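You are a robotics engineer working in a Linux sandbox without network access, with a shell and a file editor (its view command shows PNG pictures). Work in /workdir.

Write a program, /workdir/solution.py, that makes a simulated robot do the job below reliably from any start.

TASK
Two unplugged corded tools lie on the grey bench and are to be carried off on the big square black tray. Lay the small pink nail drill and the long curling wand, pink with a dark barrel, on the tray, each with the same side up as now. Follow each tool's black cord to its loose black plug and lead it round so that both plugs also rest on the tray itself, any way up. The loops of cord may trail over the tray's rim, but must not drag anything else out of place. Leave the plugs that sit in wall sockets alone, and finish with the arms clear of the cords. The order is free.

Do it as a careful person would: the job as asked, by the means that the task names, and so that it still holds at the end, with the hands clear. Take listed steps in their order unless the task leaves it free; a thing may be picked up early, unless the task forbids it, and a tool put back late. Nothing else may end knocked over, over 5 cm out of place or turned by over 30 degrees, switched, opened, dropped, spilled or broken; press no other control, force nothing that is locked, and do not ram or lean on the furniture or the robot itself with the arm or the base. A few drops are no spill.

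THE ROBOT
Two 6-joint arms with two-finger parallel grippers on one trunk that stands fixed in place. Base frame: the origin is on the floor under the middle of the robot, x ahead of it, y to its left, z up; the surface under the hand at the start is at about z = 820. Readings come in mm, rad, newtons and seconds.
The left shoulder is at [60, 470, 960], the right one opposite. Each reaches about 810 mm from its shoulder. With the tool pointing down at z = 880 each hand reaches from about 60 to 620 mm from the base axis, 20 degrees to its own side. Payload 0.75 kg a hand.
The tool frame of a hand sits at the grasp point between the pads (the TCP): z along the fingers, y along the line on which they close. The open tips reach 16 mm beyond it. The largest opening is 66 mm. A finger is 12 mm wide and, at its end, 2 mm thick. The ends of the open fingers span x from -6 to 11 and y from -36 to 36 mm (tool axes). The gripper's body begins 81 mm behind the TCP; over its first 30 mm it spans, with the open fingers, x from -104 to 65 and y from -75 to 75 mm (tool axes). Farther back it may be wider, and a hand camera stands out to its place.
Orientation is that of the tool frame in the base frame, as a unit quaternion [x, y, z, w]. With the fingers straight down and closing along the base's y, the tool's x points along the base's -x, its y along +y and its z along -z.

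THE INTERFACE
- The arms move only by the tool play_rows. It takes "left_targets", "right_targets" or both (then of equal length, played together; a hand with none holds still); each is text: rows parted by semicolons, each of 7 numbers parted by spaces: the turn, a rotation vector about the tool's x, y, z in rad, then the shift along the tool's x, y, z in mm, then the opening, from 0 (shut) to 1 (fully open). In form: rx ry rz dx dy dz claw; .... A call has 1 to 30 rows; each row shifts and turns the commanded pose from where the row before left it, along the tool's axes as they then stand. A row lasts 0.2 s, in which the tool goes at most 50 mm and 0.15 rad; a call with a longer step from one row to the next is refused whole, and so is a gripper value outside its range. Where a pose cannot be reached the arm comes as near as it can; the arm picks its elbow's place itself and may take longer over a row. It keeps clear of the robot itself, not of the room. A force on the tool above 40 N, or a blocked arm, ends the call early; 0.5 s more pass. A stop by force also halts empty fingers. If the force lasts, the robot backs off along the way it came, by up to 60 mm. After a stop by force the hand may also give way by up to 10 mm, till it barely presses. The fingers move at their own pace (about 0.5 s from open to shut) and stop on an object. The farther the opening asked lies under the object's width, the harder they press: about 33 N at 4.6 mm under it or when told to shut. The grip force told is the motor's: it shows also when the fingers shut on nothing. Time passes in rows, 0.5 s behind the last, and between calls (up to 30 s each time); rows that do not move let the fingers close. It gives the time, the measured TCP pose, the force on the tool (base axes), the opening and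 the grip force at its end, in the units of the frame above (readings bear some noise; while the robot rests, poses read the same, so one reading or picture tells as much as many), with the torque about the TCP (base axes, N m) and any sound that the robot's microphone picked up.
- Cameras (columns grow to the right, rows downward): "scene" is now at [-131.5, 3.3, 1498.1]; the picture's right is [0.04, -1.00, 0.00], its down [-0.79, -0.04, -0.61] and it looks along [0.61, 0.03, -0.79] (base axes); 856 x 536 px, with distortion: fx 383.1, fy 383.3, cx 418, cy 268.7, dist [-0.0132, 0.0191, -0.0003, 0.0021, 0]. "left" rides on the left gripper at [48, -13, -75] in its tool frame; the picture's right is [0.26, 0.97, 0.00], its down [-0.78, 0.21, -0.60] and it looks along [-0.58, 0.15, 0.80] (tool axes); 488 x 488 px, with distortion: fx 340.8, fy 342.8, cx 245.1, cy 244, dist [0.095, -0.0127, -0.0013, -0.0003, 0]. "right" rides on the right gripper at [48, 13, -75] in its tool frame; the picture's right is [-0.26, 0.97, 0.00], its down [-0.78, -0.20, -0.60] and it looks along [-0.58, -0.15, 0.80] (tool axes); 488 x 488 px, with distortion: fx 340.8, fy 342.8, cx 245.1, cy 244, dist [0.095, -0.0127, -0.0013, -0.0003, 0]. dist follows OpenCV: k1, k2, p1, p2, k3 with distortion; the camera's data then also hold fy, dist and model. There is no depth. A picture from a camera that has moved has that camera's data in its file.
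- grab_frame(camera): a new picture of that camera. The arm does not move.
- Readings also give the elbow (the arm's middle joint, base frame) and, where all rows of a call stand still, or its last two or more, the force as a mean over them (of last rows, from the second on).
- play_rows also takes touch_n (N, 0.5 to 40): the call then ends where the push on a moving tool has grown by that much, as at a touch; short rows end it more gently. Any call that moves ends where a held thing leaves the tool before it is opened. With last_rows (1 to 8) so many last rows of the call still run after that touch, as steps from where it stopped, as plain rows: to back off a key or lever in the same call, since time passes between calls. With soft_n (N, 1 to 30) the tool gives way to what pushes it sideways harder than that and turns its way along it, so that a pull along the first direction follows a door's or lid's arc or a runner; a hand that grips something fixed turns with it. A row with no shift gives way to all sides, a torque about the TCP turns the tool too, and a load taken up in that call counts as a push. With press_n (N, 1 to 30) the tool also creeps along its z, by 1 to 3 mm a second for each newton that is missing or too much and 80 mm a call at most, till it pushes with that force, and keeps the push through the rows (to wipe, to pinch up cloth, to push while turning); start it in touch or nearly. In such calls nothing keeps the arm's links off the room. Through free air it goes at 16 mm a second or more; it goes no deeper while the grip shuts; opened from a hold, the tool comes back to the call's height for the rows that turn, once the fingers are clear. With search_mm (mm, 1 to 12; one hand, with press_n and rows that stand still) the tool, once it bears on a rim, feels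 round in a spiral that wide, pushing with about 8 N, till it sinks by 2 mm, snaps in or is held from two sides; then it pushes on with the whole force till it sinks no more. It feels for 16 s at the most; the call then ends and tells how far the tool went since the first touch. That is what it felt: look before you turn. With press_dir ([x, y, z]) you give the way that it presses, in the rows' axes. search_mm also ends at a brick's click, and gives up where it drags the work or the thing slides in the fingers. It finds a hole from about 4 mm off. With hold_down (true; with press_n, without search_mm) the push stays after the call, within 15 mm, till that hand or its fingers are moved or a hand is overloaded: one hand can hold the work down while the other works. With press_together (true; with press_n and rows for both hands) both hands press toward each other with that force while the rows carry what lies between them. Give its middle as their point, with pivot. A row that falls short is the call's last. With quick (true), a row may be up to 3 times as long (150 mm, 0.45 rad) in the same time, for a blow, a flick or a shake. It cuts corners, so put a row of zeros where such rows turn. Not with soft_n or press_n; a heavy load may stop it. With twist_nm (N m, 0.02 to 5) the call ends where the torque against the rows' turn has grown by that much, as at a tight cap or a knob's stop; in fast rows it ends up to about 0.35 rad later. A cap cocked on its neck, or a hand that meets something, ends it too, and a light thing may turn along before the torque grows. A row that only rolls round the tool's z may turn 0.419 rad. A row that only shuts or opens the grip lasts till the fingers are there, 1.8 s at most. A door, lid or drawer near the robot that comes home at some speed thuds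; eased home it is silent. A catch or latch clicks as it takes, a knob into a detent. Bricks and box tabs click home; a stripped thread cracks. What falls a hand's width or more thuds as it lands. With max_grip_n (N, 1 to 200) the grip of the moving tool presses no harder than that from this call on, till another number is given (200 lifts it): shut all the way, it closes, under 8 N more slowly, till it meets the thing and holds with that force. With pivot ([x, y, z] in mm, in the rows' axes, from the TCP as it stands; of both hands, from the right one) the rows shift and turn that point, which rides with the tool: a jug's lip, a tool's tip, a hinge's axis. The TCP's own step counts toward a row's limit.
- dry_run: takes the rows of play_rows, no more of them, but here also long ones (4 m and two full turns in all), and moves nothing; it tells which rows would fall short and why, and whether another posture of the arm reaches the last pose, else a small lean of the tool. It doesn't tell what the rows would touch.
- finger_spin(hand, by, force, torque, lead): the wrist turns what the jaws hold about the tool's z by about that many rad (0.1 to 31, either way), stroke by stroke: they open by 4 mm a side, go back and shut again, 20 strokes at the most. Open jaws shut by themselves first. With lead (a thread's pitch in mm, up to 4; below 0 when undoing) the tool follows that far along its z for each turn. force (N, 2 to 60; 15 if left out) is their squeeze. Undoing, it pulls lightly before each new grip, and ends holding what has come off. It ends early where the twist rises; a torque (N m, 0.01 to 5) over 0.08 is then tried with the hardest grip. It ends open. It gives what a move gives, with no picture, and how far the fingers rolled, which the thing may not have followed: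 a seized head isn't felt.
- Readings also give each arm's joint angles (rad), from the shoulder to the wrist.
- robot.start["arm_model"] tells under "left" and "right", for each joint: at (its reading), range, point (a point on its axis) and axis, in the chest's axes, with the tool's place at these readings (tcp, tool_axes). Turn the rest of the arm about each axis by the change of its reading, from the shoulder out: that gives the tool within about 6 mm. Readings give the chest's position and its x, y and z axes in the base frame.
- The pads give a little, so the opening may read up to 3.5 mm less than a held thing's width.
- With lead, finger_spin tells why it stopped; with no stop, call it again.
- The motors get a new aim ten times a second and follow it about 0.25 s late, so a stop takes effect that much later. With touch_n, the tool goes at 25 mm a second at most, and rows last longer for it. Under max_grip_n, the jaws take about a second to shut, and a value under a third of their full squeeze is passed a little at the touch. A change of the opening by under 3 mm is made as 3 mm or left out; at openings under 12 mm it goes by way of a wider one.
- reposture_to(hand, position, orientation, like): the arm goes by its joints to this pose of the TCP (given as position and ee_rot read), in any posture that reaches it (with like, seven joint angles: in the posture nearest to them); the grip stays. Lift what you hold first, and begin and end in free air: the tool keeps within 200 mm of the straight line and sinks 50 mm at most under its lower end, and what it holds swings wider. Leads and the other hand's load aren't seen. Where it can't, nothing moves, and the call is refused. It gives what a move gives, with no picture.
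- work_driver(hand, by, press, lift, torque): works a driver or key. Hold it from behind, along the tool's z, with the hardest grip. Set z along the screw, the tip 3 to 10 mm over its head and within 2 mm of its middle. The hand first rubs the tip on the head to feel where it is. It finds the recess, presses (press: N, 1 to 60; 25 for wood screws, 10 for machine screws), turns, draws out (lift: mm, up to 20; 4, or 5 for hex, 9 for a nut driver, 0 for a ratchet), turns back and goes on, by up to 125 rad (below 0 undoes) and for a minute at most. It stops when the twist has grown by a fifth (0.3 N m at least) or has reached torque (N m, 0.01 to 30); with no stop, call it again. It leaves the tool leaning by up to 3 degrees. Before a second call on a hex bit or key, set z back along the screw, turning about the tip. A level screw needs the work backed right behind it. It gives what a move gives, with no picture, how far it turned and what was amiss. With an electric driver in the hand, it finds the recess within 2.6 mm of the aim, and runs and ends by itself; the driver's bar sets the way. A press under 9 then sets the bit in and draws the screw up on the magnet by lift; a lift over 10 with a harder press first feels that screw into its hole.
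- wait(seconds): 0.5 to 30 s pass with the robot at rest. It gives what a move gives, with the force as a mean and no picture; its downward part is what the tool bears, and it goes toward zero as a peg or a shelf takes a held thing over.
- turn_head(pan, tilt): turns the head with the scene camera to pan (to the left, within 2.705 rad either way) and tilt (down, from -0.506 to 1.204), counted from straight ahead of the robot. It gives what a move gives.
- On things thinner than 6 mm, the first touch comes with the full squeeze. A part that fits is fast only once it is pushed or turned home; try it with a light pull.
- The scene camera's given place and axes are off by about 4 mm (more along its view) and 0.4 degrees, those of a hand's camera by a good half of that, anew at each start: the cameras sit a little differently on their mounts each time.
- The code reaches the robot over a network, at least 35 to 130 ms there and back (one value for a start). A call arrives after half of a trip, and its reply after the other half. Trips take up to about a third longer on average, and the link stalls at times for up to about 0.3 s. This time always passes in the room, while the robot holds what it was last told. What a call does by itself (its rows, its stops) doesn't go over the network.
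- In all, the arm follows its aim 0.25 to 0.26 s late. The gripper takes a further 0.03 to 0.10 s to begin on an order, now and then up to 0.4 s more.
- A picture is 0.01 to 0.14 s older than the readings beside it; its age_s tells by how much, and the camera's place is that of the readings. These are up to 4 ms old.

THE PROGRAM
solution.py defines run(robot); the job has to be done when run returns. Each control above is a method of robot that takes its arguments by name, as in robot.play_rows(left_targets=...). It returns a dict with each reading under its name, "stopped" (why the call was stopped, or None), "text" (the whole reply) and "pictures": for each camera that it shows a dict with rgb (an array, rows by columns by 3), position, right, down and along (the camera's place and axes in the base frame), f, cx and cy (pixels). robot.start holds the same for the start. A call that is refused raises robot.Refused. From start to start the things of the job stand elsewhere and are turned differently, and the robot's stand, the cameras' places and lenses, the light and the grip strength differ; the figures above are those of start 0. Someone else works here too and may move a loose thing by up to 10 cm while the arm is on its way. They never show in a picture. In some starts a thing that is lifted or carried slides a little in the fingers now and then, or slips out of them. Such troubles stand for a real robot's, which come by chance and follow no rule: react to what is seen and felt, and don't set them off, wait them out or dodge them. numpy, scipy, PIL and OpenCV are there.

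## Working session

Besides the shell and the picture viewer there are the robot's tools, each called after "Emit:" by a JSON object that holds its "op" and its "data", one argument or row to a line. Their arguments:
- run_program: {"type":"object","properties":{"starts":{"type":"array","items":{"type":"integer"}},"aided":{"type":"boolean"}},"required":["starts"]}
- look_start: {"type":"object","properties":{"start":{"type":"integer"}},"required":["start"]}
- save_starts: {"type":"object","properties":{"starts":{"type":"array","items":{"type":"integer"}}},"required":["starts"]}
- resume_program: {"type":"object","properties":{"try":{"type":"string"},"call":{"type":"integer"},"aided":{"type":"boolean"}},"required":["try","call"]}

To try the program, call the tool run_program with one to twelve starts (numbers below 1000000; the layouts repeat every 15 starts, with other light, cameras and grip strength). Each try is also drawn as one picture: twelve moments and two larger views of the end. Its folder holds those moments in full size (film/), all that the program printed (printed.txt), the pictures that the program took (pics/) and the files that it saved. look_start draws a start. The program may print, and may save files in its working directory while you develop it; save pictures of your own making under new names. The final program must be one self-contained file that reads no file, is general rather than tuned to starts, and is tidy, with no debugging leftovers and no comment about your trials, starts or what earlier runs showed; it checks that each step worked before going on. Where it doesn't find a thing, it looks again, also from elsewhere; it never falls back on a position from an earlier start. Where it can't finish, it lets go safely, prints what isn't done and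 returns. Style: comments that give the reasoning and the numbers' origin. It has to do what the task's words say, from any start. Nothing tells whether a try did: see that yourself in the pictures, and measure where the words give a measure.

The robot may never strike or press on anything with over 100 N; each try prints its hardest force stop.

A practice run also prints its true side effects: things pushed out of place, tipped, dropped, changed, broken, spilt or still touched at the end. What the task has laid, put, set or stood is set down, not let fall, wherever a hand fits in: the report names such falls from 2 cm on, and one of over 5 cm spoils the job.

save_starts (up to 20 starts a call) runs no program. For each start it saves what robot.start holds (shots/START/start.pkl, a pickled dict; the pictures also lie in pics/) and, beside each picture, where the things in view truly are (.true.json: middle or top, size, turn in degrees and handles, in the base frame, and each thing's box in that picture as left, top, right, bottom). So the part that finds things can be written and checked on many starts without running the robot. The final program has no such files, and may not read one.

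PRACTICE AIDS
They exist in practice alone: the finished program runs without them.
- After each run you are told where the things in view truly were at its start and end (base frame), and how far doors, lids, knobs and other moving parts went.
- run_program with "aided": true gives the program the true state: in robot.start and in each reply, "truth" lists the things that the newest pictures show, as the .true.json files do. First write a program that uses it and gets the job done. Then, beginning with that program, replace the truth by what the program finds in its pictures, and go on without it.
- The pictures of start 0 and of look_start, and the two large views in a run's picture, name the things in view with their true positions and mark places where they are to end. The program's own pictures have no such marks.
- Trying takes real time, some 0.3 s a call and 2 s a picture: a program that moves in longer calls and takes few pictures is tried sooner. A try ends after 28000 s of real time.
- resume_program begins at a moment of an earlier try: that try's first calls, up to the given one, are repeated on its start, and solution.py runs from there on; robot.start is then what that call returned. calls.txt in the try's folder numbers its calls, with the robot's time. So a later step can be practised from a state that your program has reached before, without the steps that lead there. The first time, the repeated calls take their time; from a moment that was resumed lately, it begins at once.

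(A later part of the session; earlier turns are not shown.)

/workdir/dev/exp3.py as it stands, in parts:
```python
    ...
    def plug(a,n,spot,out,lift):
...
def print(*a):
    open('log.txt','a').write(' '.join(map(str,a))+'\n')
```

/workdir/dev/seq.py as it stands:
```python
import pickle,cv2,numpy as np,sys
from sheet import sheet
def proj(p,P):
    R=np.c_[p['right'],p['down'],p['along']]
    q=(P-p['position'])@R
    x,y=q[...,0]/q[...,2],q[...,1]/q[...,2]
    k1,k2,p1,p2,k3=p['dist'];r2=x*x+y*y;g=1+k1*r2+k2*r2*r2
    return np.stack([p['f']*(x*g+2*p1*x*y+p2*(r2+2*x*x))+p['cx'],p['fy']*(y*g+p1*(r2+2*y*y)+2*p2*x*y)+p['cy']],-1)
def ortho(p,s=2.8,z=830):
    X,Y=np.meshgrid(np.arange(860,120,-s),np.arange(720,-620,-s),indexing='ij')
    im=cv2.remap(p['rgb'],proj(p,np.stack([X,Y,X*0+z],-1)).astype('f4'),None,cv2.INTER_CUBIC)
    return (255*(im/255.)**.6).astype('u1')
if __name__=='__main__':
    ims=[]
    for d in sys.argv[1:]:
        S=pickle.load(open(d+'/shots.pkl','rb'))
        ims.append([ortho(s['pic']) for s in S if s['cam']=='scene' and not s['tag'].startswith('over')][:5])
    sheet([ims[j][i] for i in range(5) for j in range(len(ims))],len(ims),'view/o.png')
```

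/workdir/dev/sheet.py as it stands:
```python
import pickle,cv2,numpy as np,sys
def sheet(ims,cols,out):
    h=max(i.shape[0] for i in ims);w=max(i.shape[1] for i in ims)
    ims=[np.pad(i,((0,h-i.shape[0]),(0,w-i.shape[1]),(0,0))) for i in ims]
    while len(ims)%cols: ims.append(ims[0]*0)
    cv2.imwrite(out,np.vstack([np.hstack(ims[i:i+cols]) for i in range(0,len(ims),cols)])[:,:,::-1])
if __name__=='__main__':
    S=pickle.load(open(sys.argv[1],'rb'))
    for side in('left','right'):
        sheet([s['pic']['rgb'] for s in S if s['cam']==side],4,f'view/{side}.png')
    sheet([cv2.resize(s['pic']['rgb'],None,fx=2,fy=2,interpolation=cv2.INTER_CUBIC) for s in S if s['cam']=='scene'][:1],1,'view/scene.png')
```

View /workdir/view/o1.png

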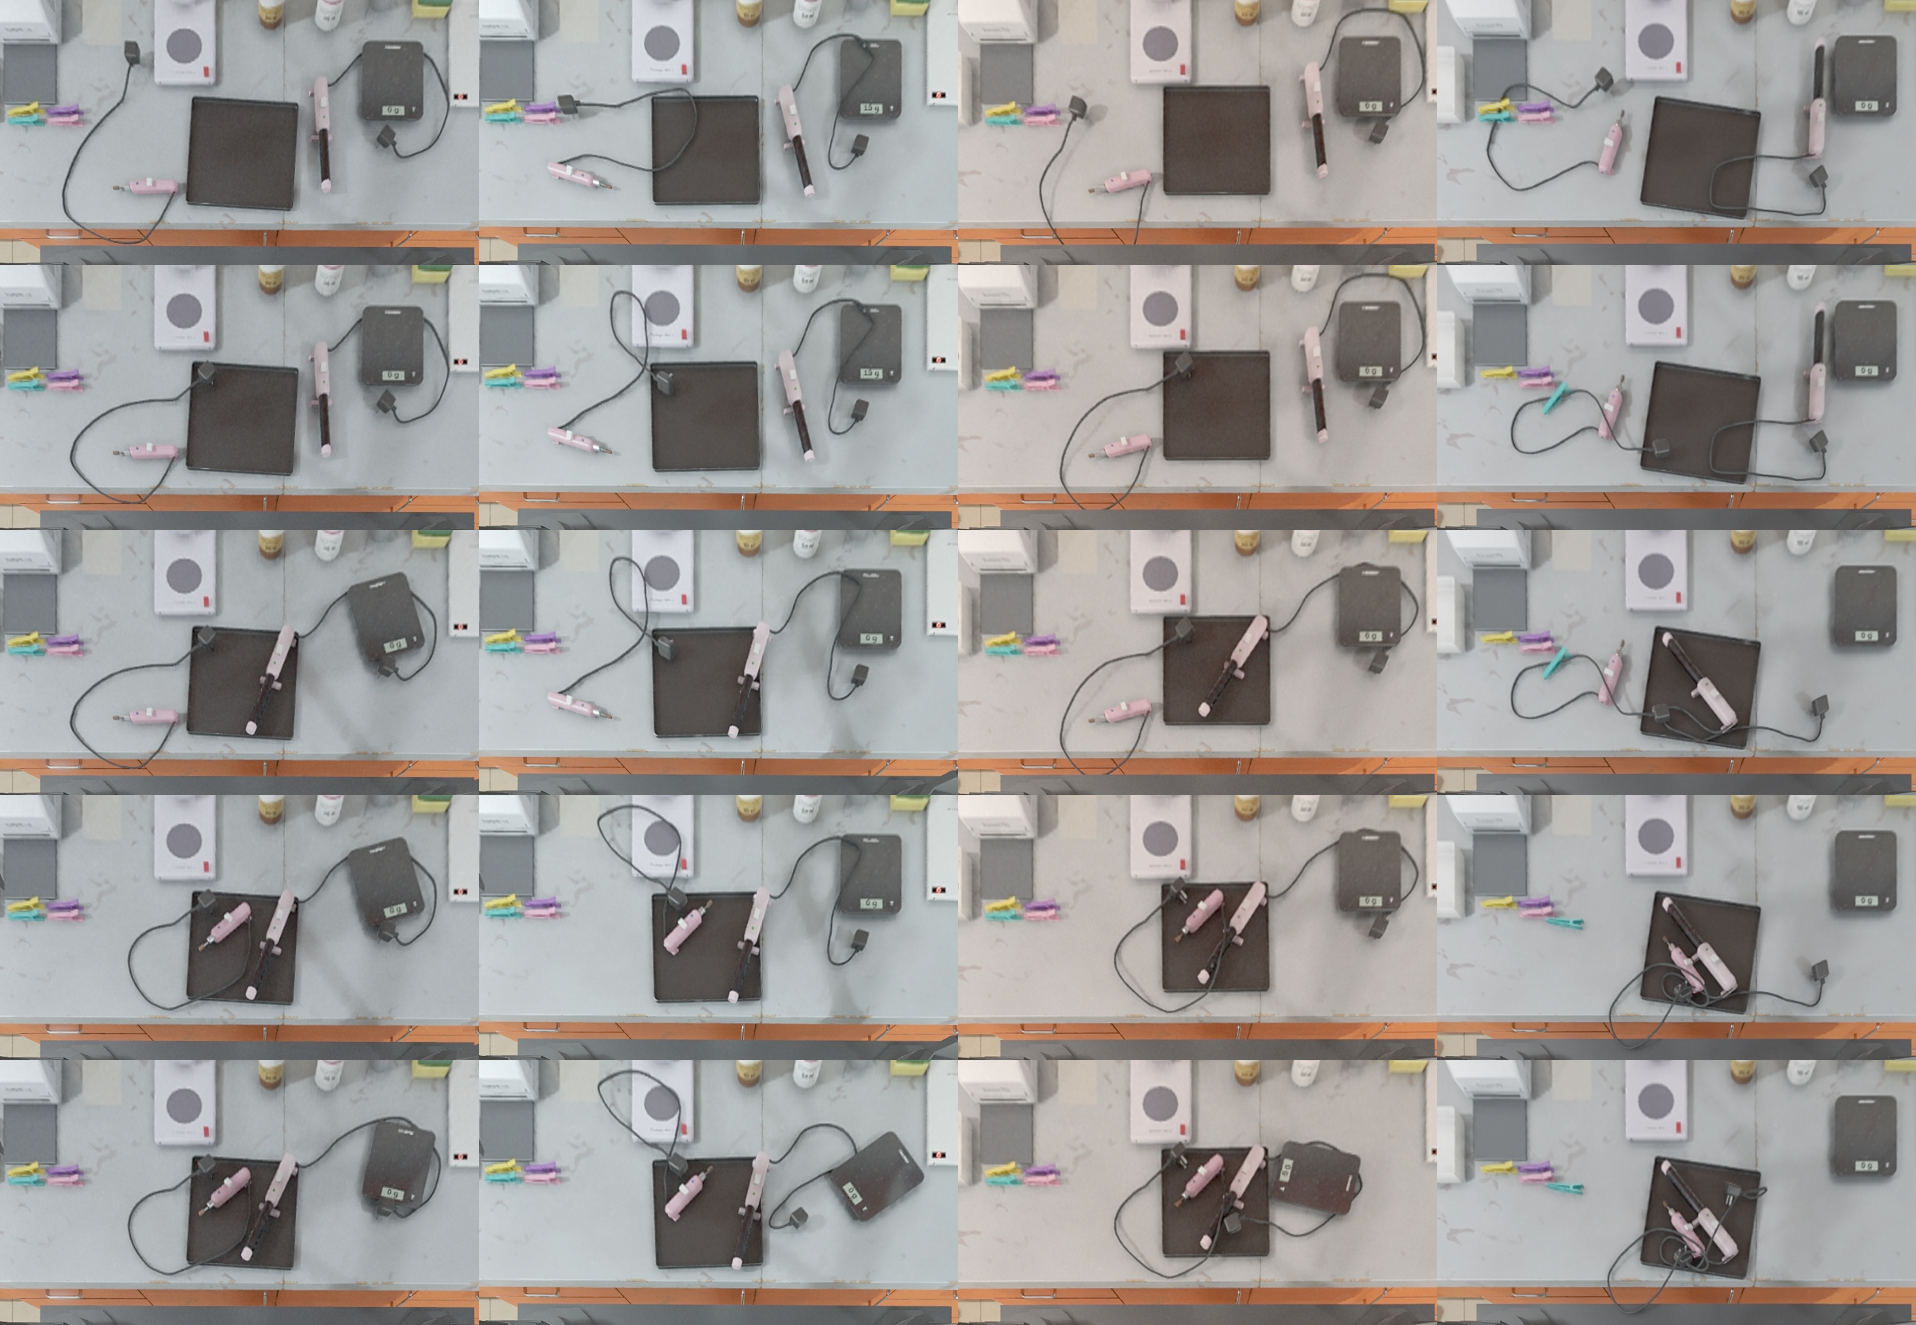

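View /workdir/view/o2.png

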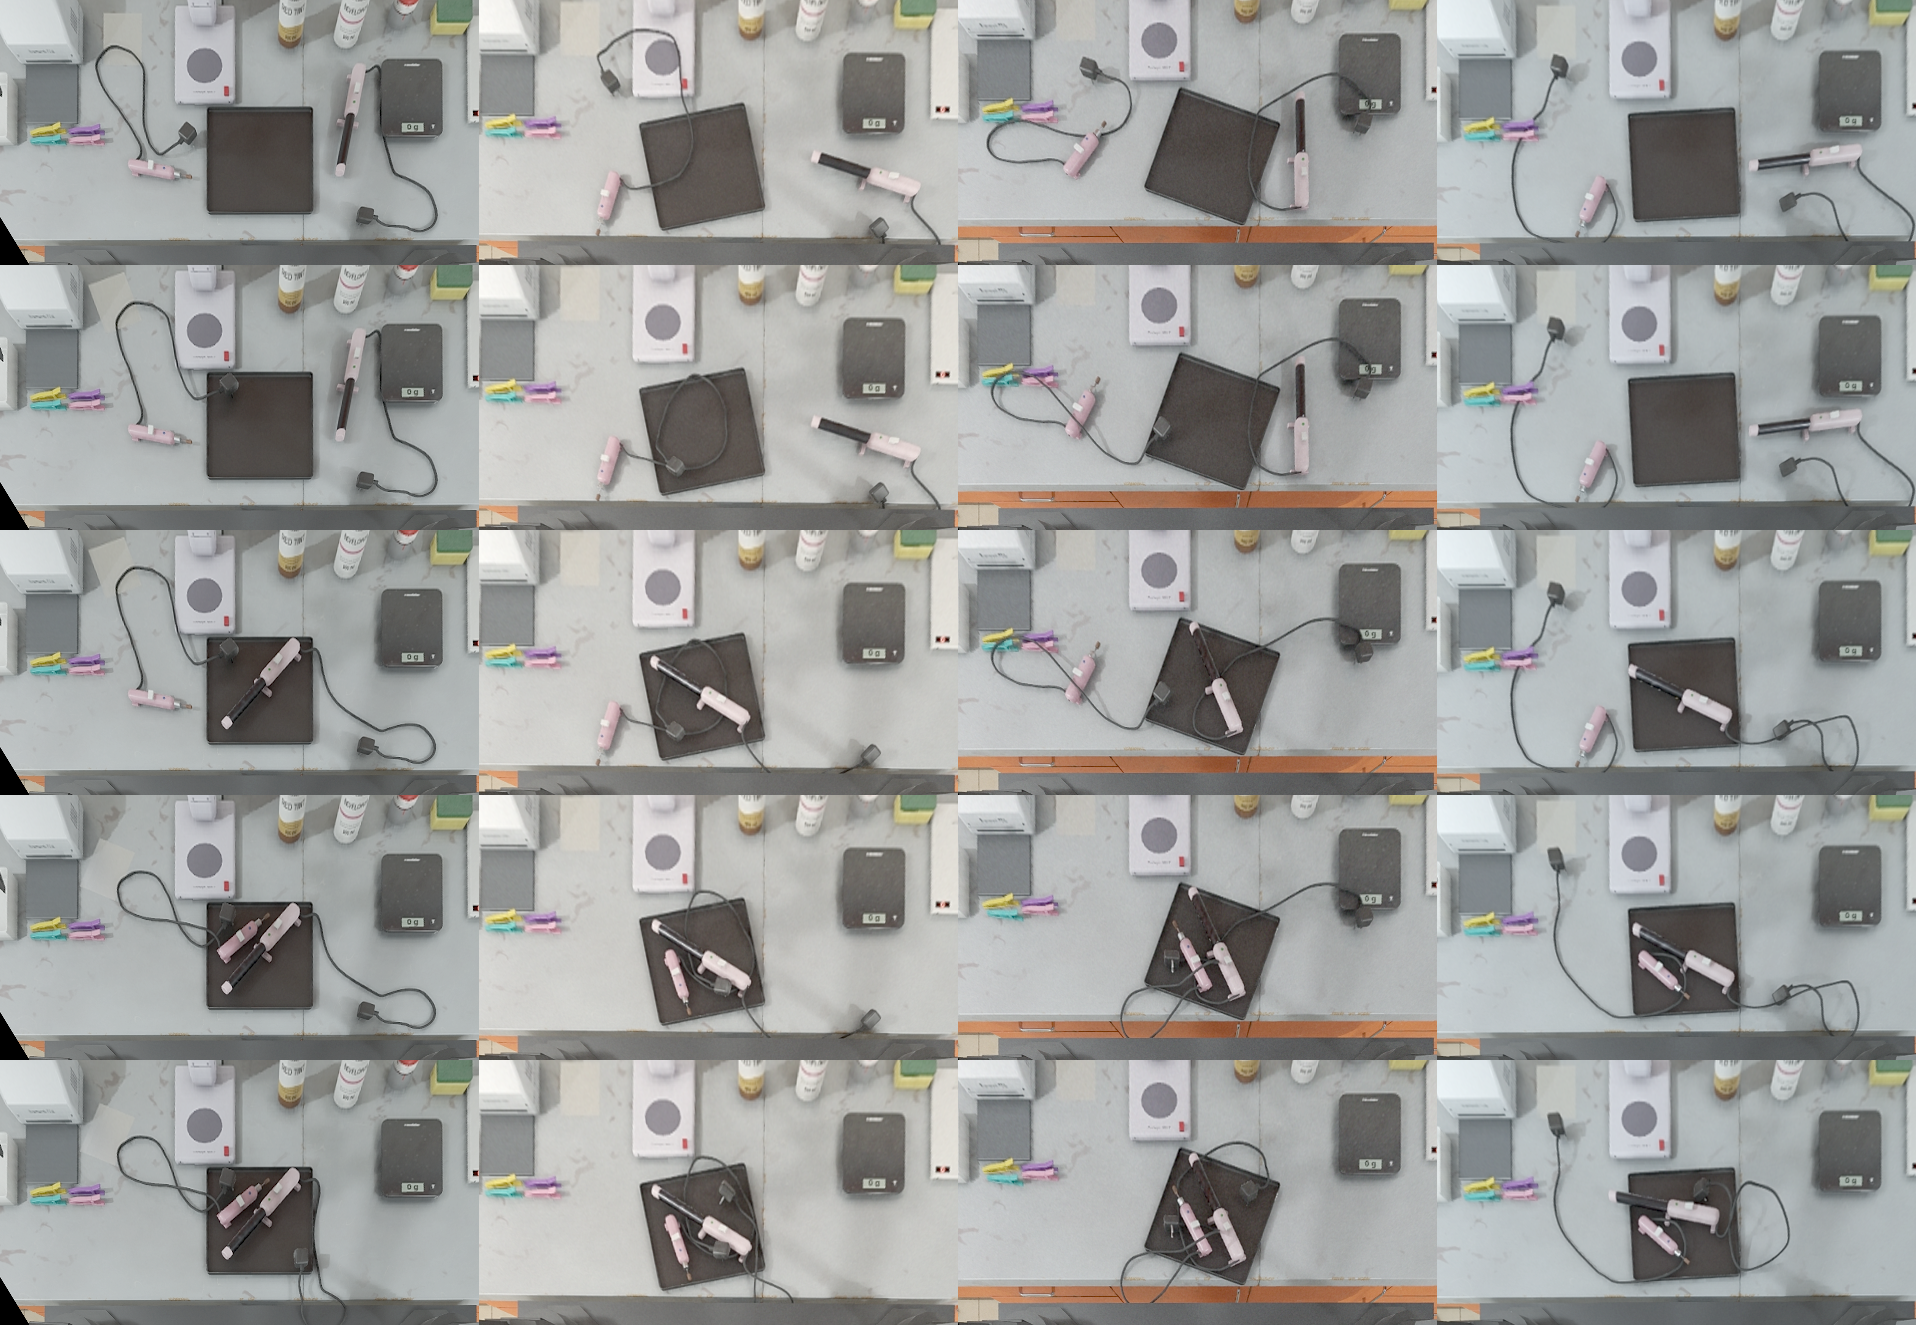

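```bash
cd /workdir; for s in 3 10 14; do grep -B2 -A1 STOP runs/005_start$s/log.txt | cut -c1-165; echo; done; ls runs/005_start19/film; python3 -c "
import cv2;print(cv2.imread('runs/005_start19/film.png').shape)"
```

```text
grip right t 40.6 cmd [ 518.3 -178.1  839.3] err [0.2 2.4 5.8] rot [ 0.6 -0.4  0.1] F [-0.8  1.3  6.8] w 34.8 q [ 0.59  0.7   0.    1.23 -0.07  1.08  0.56]
lift right t 42.2 cmd [ 517.9 -175.8  922. ] err [ -3.   -2.5 -29. ] rot [-1.5  2.5 -0.2] F [  0.4  -0.1 -12.4] w 34.8 q [ 0.59  0.68  0.    1.1  -0.07  1.3   0.56]
STOP right stopped in row 3 (right hand): the force on the tool passed its limit at 40 N (the readings are from after the stop); the commanded pose is now the measur
down right t 46.9 cmd [467.1  12.8 850. ] err [  6.2 -57.9  11.7] rot [-1.4  2.6 16.3] F [-5.9 -7.4 -0.4] w 33.6 q [ 0.84  1.19  0.    0.24 -0.12  1.74  1.37]
--
curling wand plug 0.14662183399304973 0.0
at right t 85.9 cmd [ 356.8 -298.7  885.4] err [117.7 -84.3 -33.6] rot [-0.2 -0.9 15.8] F [21.6  0.1 13.3] w 66.1 q [ 0.21  0.39  0.    1.76 -0.    0.98 -1.46]
STOP right stopped in row 1 (right hand): the force on the tool passed its limit at 40 N (the readings are from after the stop); the commanded pose is now the measur
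grip right t 87.0 cmd [ 464.2 -377.4  853.3] err [0. 0. 0.] rot [0. 0. 0.] F [-7.4 -1.6  0. ] w 8.1 q [ 0.22  0.37  0.    1.78  0.01  0.99 -1.44]

grip right t 43.2 cmd [ 493.1 -159.4  839.9] err [0.1 2.9 6.6] rot [ 0.8 -0.3  0.2] F [5.8 6.4 8.9] w 34.2 q [ 0.64  0.66  0.    1.3  -0.05  1.04  0.42]
lift right t 44.8 cmd [ 493.8 -156.8  922. ] err [ -4.1  -2.6 -27.2] rot [-1.2  2.4 -0. ] F [ -0.3  -0.2 -12.9] w 34.2 q [ 0.64  0.63  0.    1.19 -0.04  1.25  0.41]
STOP right stopped in row 3 (right hand): the force on the tool passed its limit at 40 N (the readings are from after the stop); the commanded pose is now the measur
down right t 49.6 cmd [473.2  54.8 850. ] err [  1.9 -94.   17.5] rot [-0.6  2.4 25.3] F [ -9.3 -10.8  -2.1] w 33.6 q [ 0.84  1.16  0.    0.28 -0.1   1.69  1.15]
--
at right t 90.2 cmd [ 262.6 -276.7  884. ] err [ 186.8 -132.4  -28.7] rot [-0.5 -2.7 25.4] F [27.3  2.7 22.2] w 65.5 q [ 0.16  0.29  0.    1.91 -0.01  0.9  -0.  ]
grip right t 91.7 cmd [ 262.6 -276.7  884. ] err [ 184.1 -145.9  -29.5] rot [-1.7 -2.  23.9] F [17.8 -8.  22. ] w 16.2 q [ 0.13  0.28  0.    1.92 -0.03  0.9   0.02]
STOP right stopped in row 4 (right hand): the force on the tool passed its limit at 40 N (the readings are from after the stop); the commanded pose is now the measur
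lift right t 93.0 cmd [ 458.3 -414.6  854.2] err [0. 0. 0.] rot [0. 0. 0.] F [13.   4.   5.1] w 16.2 q [ 0.14  0.35  0.    1.81 -0.    1.02  0.03]
STOP right stopped in row 5 (right hand): the held thing left the tool; the commanded pose is now the measured one
down right t 100.8 cmd [373.   15.1 855.5] err [ 2.9 -1.   4.6] rot [-0.3 -0.7 -0.2] F [1.9 0.8 5.8] w 0.0 q [ 1.    0.71  0.    1.18 -0.02  0.99 -0.02]

lift right t 42.5 cmd [ 549.8 -268.6  922. ] err [ -5.   -2.8 -28. ] rot [-0.9  3.1 -0.5] F [ -2.   -1.9 -13. ] w 33.9 q [ 0.4   0.61  0.    1.23 -0.03  1.24  0.31]
down right t 48.1 cmd [489.1  34.6 866.2] err [  6.3 -91.8  -1.1] rot [ 0.3  1.  13.4] F [-12.  -13.9  -2.4] w 33.9 q [ 0.8   1.15  0.    0.3  -0.11  1.67  1.34]
STOP right stopped in row 2 (right hand): the force on the tool passed its limit at 40 N (the readings are from after the stop); the commanded pose is now the measur
{'name': 'curling wand', 'centre': [461.0, -43.0, 845.0], 'size': [60.0, 300.0, 42.0], 'yaw': -123.0, 'tilt': 0, 'foot_top_z': [824.0, 866.0]}
nail drill 3.46034207883913 (array([527.98275606,  41.01219331, 827.        ]), np.float64(2.356194490192345), array([-30.,   0.,  30.]))
at left t 63.3 cmd [362.  237.7 840. ] err [-6.9 -0.5  2.6] rot [-0.7  0.6  0. ] F [-21.   17.8  20.8] w 65.0 q [ 0.46  0.18  0.    2.27  0.91  0.51 -1.61]
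STOP left stopped in row 1 (left hand): the force on the tool passed its limit at 40 N (the readings are from after the stop); the commanded pose is now the measured
grip left t 64.1 cmd [359.1 236.1 843.2] err [0. 0. 0.] rot [0. 0. 0.] F [ 3.9 -2.4  1. ] w 49.1 q [ 0.46  0.18  0.    2.26  0.91  0.51 -1.62]

00_0s.png
01_6s.png
02_20s.png
03_28s.png
04_37s.png
05_44s.png
06_59s.png
07_66s.png
08_75s.png
09_88s.png
10_93s.png
11_97s.png
(1000, 1280, 3)
```

View /workdir/runs/005_start19/film.png

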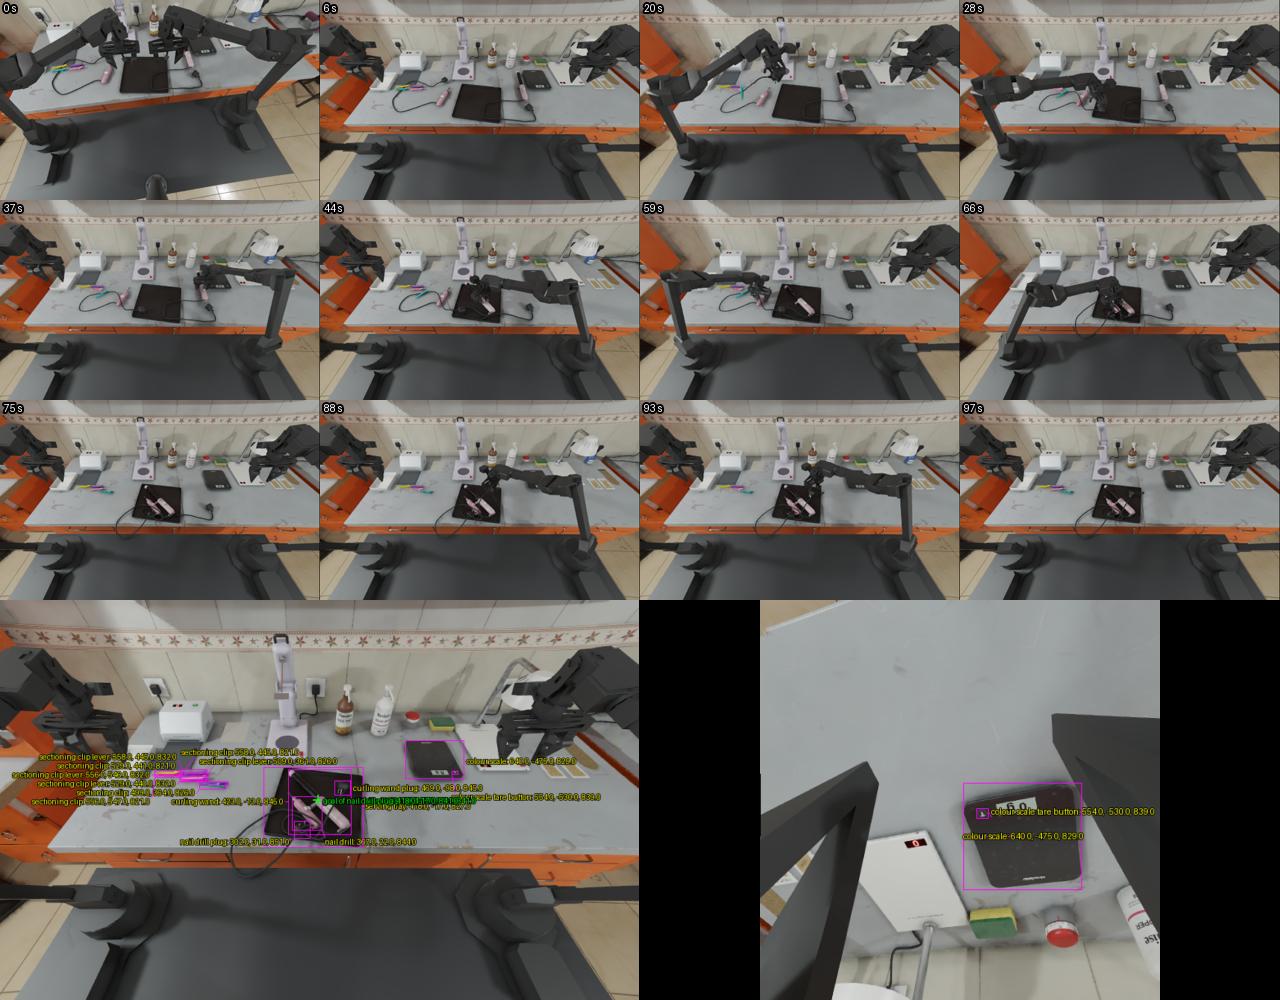

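```bash
cd /workdir; cat > dev/crop.py <<'E'
import pickle,cv2,numpy as np,sys,glob
from sheet import sheet
from seq import proj
ims=[]
for d in sorted(glob.glob('runs/00[45]_*')):
    S=pickle.load(open(d+'/shots.pkl','rb'))
    s=S[-1];p=s['pic'];c=[t for t in s['truth'] if t['name']=='serving tray'][0]['centre']
    X,Y=np.meshgrid(c[0]+np.arange(220,-200,-1.1),c[1]+np.arange(210,-210,-1.1),indexing='ij')
    im=cv2.remap(p['rgb'],proj(p,np.stack([X,Y,X*0+830],-1)).astype('f4'),None,cv2.INTER_CUBIC)
    b=np.median(im[im[...,1]>100],0);t=np.median(im[100:280,100:280].reshape(-1,3),0)
    pl=[]
    for th in s['truth']:
        if th['name'].endswith('plug'):
            u=proj(p,np.array(th['centre'])+[0,0,8]).round().astype(int);pl.append(np.median(p['rgb'][u[1]-3:u[1]+4,u[0]-3:u[0]+4].reshape(-1,3),0))
    print(d,b,t,pl,round(p['f']))
    ims.append(np.clip(im/b*255*2,0,255).astype('u1'))
sheet(ims,5,'view/o.png')
E
python3 dev/crop.py
```

```text
runs/004_start0 [123. 127. 127.] [27. 22. 21.] [array([41., 41., 40.]), array([30., 28., 27.])] 383
runs/004_start12 [150. 151. 151.] [35. 29. 26.] [array([43., 41., 38.]), array([68., 69., 68.])] 448
runs/004_start4 [140. 143. 144.] [37. 33. 30.] [array([52., 51., 50.]), array([45., 43., 41.])] 358
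runs/004_start8 [182. 182. 183.] [44. 38. 36.] [array([47., 47., 48.]), array([43., 44., 43.])] 360
runs/005_start1 [132. 137. 137.] [29. 25. 24.] [array([45., 45., 43.]), array([39., 37., 36.])] 442
runs/005_start10 [142. 148. 151.] [37. 32. 31.] [array([46., 45., 43.]), array([48., 49., 48.])] 357
runs/005_start11 [132. 130. 129.] [32. 27. 26.] [array([43., 40., 38.]), array([42., 41., 38.])] 351
runs/005_start13 [136. 144. 147.] [35. 32. 32.] [array([29., 30., 29.]), array([48., 50., 49.])] 331
runs/005_start14 [151. 141. 135.] [35. 26. 23.] [array([51., 47., 43.]), array([43., 37., 32.])] 330
runs/005_start19 [132. 133. 135.] [33. 27. 25.] [array([55., 57., 57.]), array([30., 30., 30.])] 339
runs/005_start2 [162. 161. 156.] [42. 36. 34.] [array([61., 60., 56.]), array([71., 68., 64.])] 320
runs/005_start3 [130. 135. 138.] [29. 25. 25.] [array([37., 36., 35.]), array([44., 43., 44.])] 354
runs/005_start5 [136. 137. 138.] [29. 25. 23.] [array([38., 37., 35.]), array([42., 41., 41.])] 391
runs/005_start6 [122. 125. 126.] [27. 24. 23.] [array([31., 29., 26.]), array([82., 84., 84.])] 396
runs/005_start7 [138. 149. 155.] [32. 30. 30.] [array([42., 43., 43.]), array([63., 66., 68.])] 436
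```

View /workdir/view/o.png

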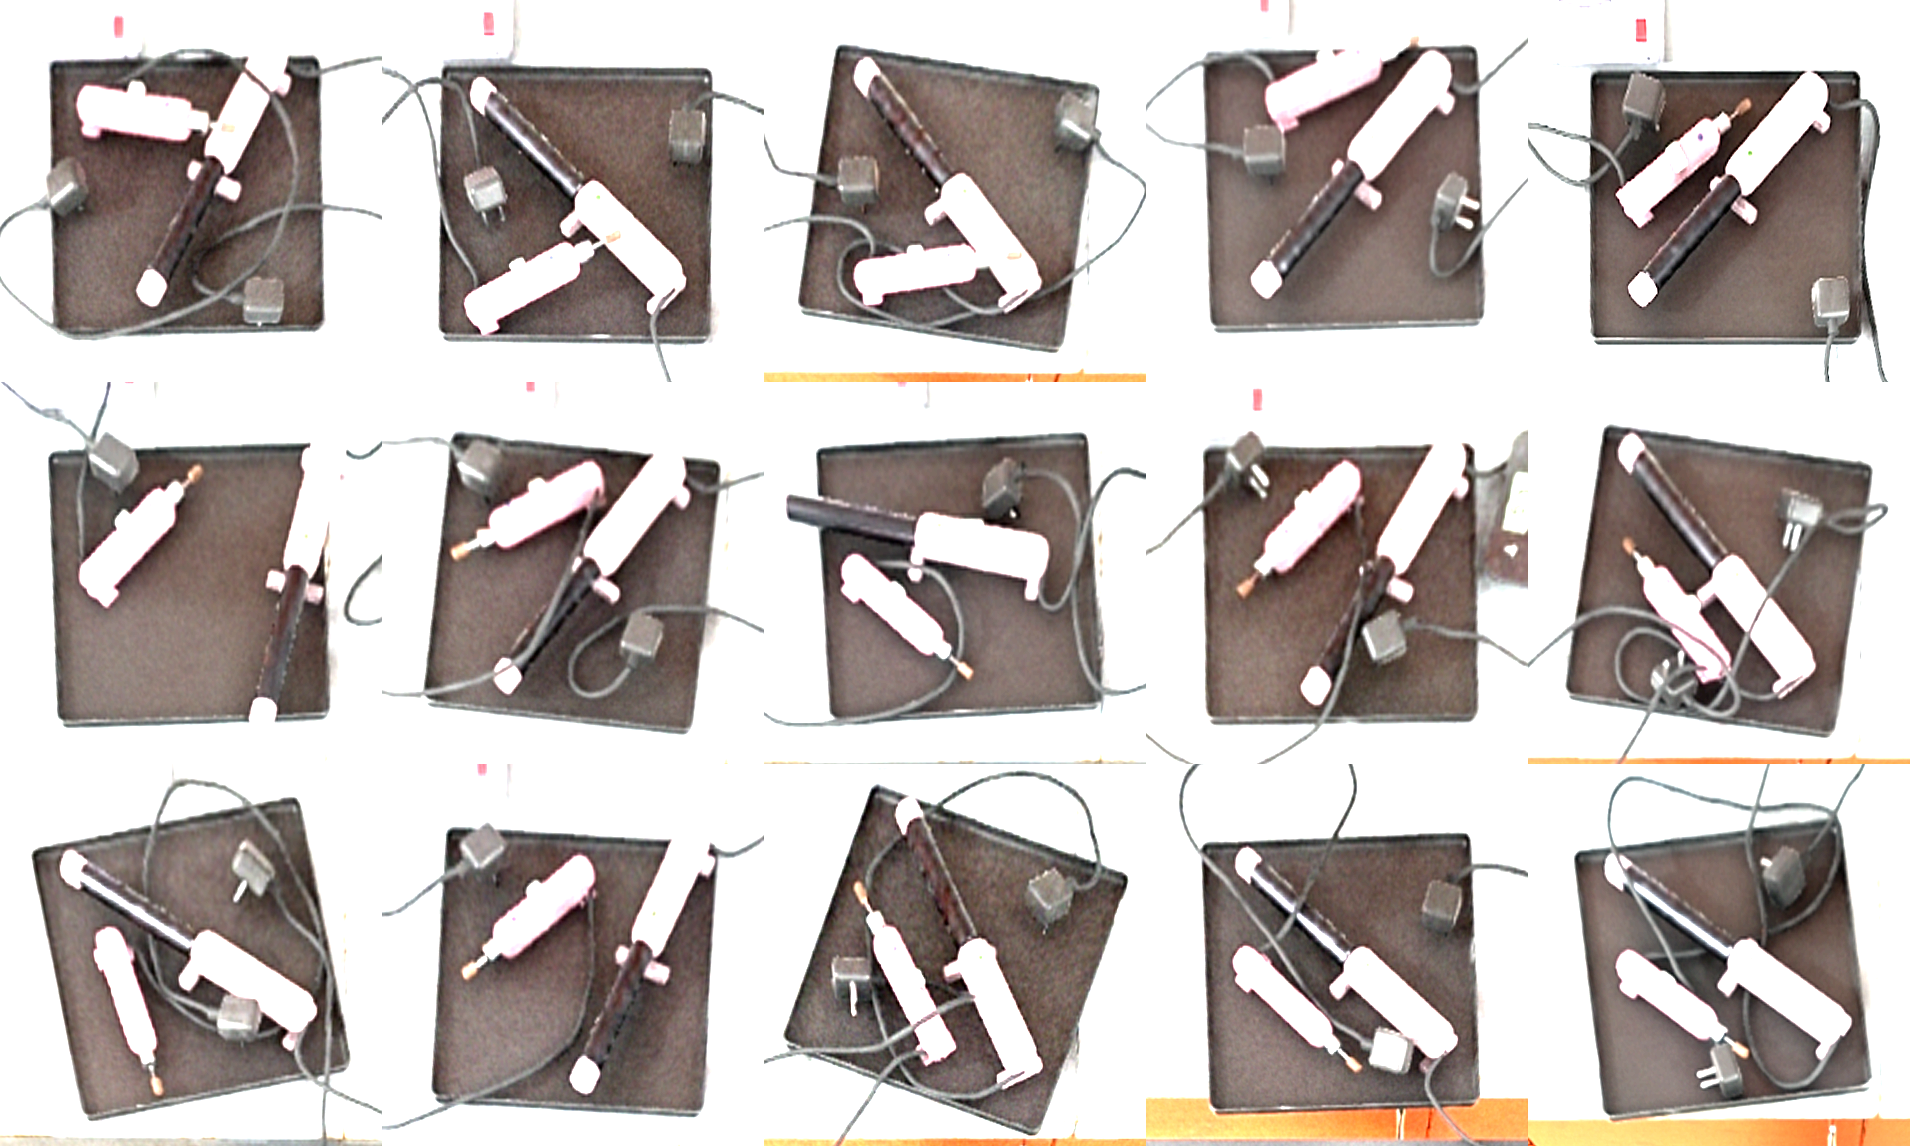

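```bash
cd /workdir; mkdir -p dev/parts; cat > dev/parts/00_head.py <<'E'
"""Lay a nail drill, a curling wand and their two plugs on the black tray.

The program works in rounds. It parks the arms, surveys the bench with the head
camera and traces each cord from its tool to its plug. It then tries out many ways
of carrying the next thing on a model of the cord, and takes the one that drags
nothing and leaves the loop on the bench. The hand camera guides each grasp. The
next survey checks the result, and whatever is not on the tray is taken again.

Units are mm, rad and N; places are in the base frame.
"""
import cv2
import numpy as np
from scipy import ndimage
from scipy.spatial.transform import Rotation

UP = np.array([0.0, 0.0, 1.0])
BENCH_Z = 820.0                 # given with the task
TRAY_HALF = 150.0               # the tray is 300 mm square,
TRAY_INNER = 145.0              # with a rim about 5 mm thick
TRAY_FLOOR = BENCH_Z + 4.0
TRAY_RIM = BENCH_Z + 14.0
CORD_RADIUS = 3.5
CORD_LENGTH = 840.0             # from the tool's rear end to the plug's sleeve


# ---------------------------------------------------------------- geometry

def wrap(angle):
    return (angle + np.pi) % (2 * np.pi) - np.pi


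def length(v):
    return np.linalg.norm(v, axis=-1)


def unit(v):
    return v / np.maximum(length(v), 1e-9)[..., None]


def heading(v):
    return np.arctan2(v[..., 1], v[..., 0])


def along(angle):
    """The level unit vector(s) with this heading."""
    return np.stack([np.cos(angle), np.sin(angle), np.zeros_like(angle)], -1)


def turn(vector):
    """Rotation matrices for rotation vectors of any leading shape."""
    vector = np.asarray(vector, float)
    return Rotation.from_rotvec(vector.reshape(-1, 3)).as_matrix().reshape(vector.shape + (3,))


def turn_z(angle):
    return turn(np.multiply.outer(angle, UP))


def resample(line, count):
    """So many points, evenly spaced along a polyline."""
    run = np.r_[0, np.cumsum(length(np.diff(line, axis=0)))]
    at = np.linspace(0, run[-1], count)
    return np.stack([np.interp(at, run, column) for column in line.T], -1)


def ramp(value, zero, one):
    """A soft threshold: 0 at `zero`, 1 at `one`."""
    return np.clip((value - zero) / (one - zero), 0.0, 1.0)


def rounded_box(low, high, radius):
    """Points whose convex hull is a box with rounded edges."""
    low, high = np.add(low, radius), np.subtract(high, radius)
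    grid = np.stack(np.meshgrid(*[[-1, -0.45, -0.01, 0.01, 0.45, 1]] * 3), -1).reshape(-1, 3)
    normals = unit(grid[np.abs(grid).max(1) == 1])
    return np.where(normals > 0, high, low) + radius * normals


def climb(score, start, steps, halvings=4):
    """Pattern search for the maximum of `score`; returns (value, parameters)."""
    best, steps = np.array(start, float), np.array(steps, float)
    value = score(best)
    for _ in range(halvings):
        for _ in range(12):
            before = value
            for move in np.diag(steps)[steps > 0]:
                for trial in (best + move, best - move):
                    result = score(trial)
                    if result > value:
                        value, best = result, trial
                        break
            if value == before:
                break
        steps /= 2
    return value, best
E
cat > dev/data.py <<'E'
import pickle,glob,numpy as np,os,sys,types
def load_sol():
    src=''.join(open(f).read()+'\n\n' for f in sorted(glob.glob('/workdir/dev/parts/*.py')))
    open('/workdir/dev/sol.py','w').write(src.rstrip()+'\n')
    import sol; return sol
def shots(pat='runs/00[345]_*'):
    for d in sorted(glob.glob('/workdir/'+pat),key=lambda d:(int(d.split('start')[-1])%15,d)):
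        if os.path.exists(d+'/shots.pkl'): yield d.split('/')[-1],pickle.load(open(d+'/shots.pkl','rb'))
def tr(s): return {t['name']:t for t in s['truth']}
E
cat > dev/col.py <<'E'
from data import *
from seq import proj
import cv2
from sheet import sheet
ims=[]
for d,S in shots('runs/00[45]_*'):
    s=S[0];p=s['pic'];T=tr(s)
    X,Y=np.meshgrid(np.arange(860,120,-2.),np.arange(720,-620,-2.),indexing='ij')
    im=cv2.remap(p['rgb'],proj(p,np.stack([X,Y,X*0+825],-1)).astype('f4'),None,cv2.INTER_LINEAR).astype('f4')
    b=np.median(im[100:290,80:600].reshape(-1,3),0)
    def c(P):
        u=proj(p,np.array(P,float)).round().astype(int);v=np.median(p['rgb'][u[1]-1:u[1]+2,u[0]-1:u[0]+2].reshape(-1,3),0)/b
        return '%.2f %5.2f %5.2f |'%(v.mean(),v[0]-v[1],v[2]-v[1])
    D=T['nail drill'];y=np.radians(D['yaw']);W=T['curling wand'];w=np.radians(W['yaw']-90);m=T.get('colour mixer paddle',{'centre':[662,105,0]})['centre']
    print(d[4:].ljust(8),c(D['centre']-35*np.array([np.cos(y),np.sin(y),0])),c(W['centre']-110*np.array([np.cos(w),np.sin(w),0])),c(W['centre']+60*np.array([np.cos(w),np.sin(w),0])),c(T['serving tray']['centre']),c(np.add(T['curling wand plug']['centre'],[0,0,8])))
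    if d[-2:] in('t5','14'):
        p=S[-1]['pic']
        n=cv2.remap(p['rgb'],proj(p,np.stack([X,Y,X*0+825],-1)).astype('f4'),None,cv2.INTER_LINEAR)/b
        for m in(n[...,0]-n[...,1],n[...,2]-n[...,1]): ims.append(cv2.applyColorMap(np.clip(128+m*1000,0,255).astype('u1'),cv2.COLORMAP_TURBO)[...,::-1])
sheet(ims,2,'view/o.png')
E
python3 dev/col.py
```

```text
start0   1.09  0.27  0.06 | 1.37  0.06 -0.03 | 0.13  0.09 -0.02 | 0.27  0.03 -0.04 | 0.46 -0.01 -0.02 |
start1   1.38  0.28  0.08 | 1.26  0.15  0.02 | 0.22  0.01  0.00 | 0.25  0.04 -0.02 | 0.30  0.02 -0.02 |
start2   1.05  0.27  0.07 | 1.36  0.11  0.02 | 0.20 -0.00  0.02 | 0.29  0.04 -0.01 | 0.57 -0.00 -0.01 |
start3   1.30  0.28  0.08 | 1.17  0.15 -0.00 | 0.18  0.05  0.00 | 0.26  0.04 -0.02 | 0.32  0.00 -0.04 |
start4   1.05  0.29  0.09 | 1.20  0.15  0.01 | 0.27  0.01  0.01 | 0.28  0.04 -0.01 | 0.42 -0.01 -0.01 |
start19  1.17  0.27  0.08 | 1.10  0.15 -0.00 | 0.22  0.01  0.00 | 0.29  0.04 -0.02 | 0.40  0.00 -0.01 |
start5   1.25  0.27  0.06 | 1.18  0.15  0.01 | 0.16  0.07  0.03 | 0.25  0.05 -0.03 | 0.30  0.01  0.01 |
start6   1.22  0.29  0.08 | 1.25  0.16  0.03 | 0.17  0.02  0.00 | 0.30  0.03 -0.01 | 0.28  0.02 -0.01 |
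start7   1.29  0.30  0.08 | 1.21  0.16  0.01 | 0.17  0.04 -0.01 | 0.29  0.03 -0.02 | 0.35  0.01 -0.01 |
start8   1.28  0.27  0.08 | 1.34  0.13  0.03 | 0.21  0.04 -0.00 | 0.30  0.05 -0.02 | 0.30 -0.01 -0.01 |
start10  1.44  0.19  0.05 | 1.17  0.17  0.01 | 0.20  0.06 -0.01 | 0.27  0.04 -0.03 | 0.31  0.02 -0.01 |
start11  1.30  0.28  0.07 | 1.17  0.13 -0.01 | 0.16  0.05  0.00 | 0.29  0.04 -0.01 | 0.28  0.03 -0.02 |
start12  1.28  0.28  0.08 | 1.31  0.15  0.02 | 0.20  0.04 -0.01 | 0.26  0.05 -0.03 | 0.32  0.03 -0.02 |
start13  1.22  0.31  0.09 | 1.24  0.14  0.04 | 0.31 -0.02  0.02 | 0.28  0.03 -0.01 | 0.35  0.01 -0.01 |
start14  1.23  0.28  0.06 | 1.26  0.15  0.00 | 0.18  0.04 -0.00 | 0.21  0.07 -0.02 | 0.38  0.02 -0.02 |
```

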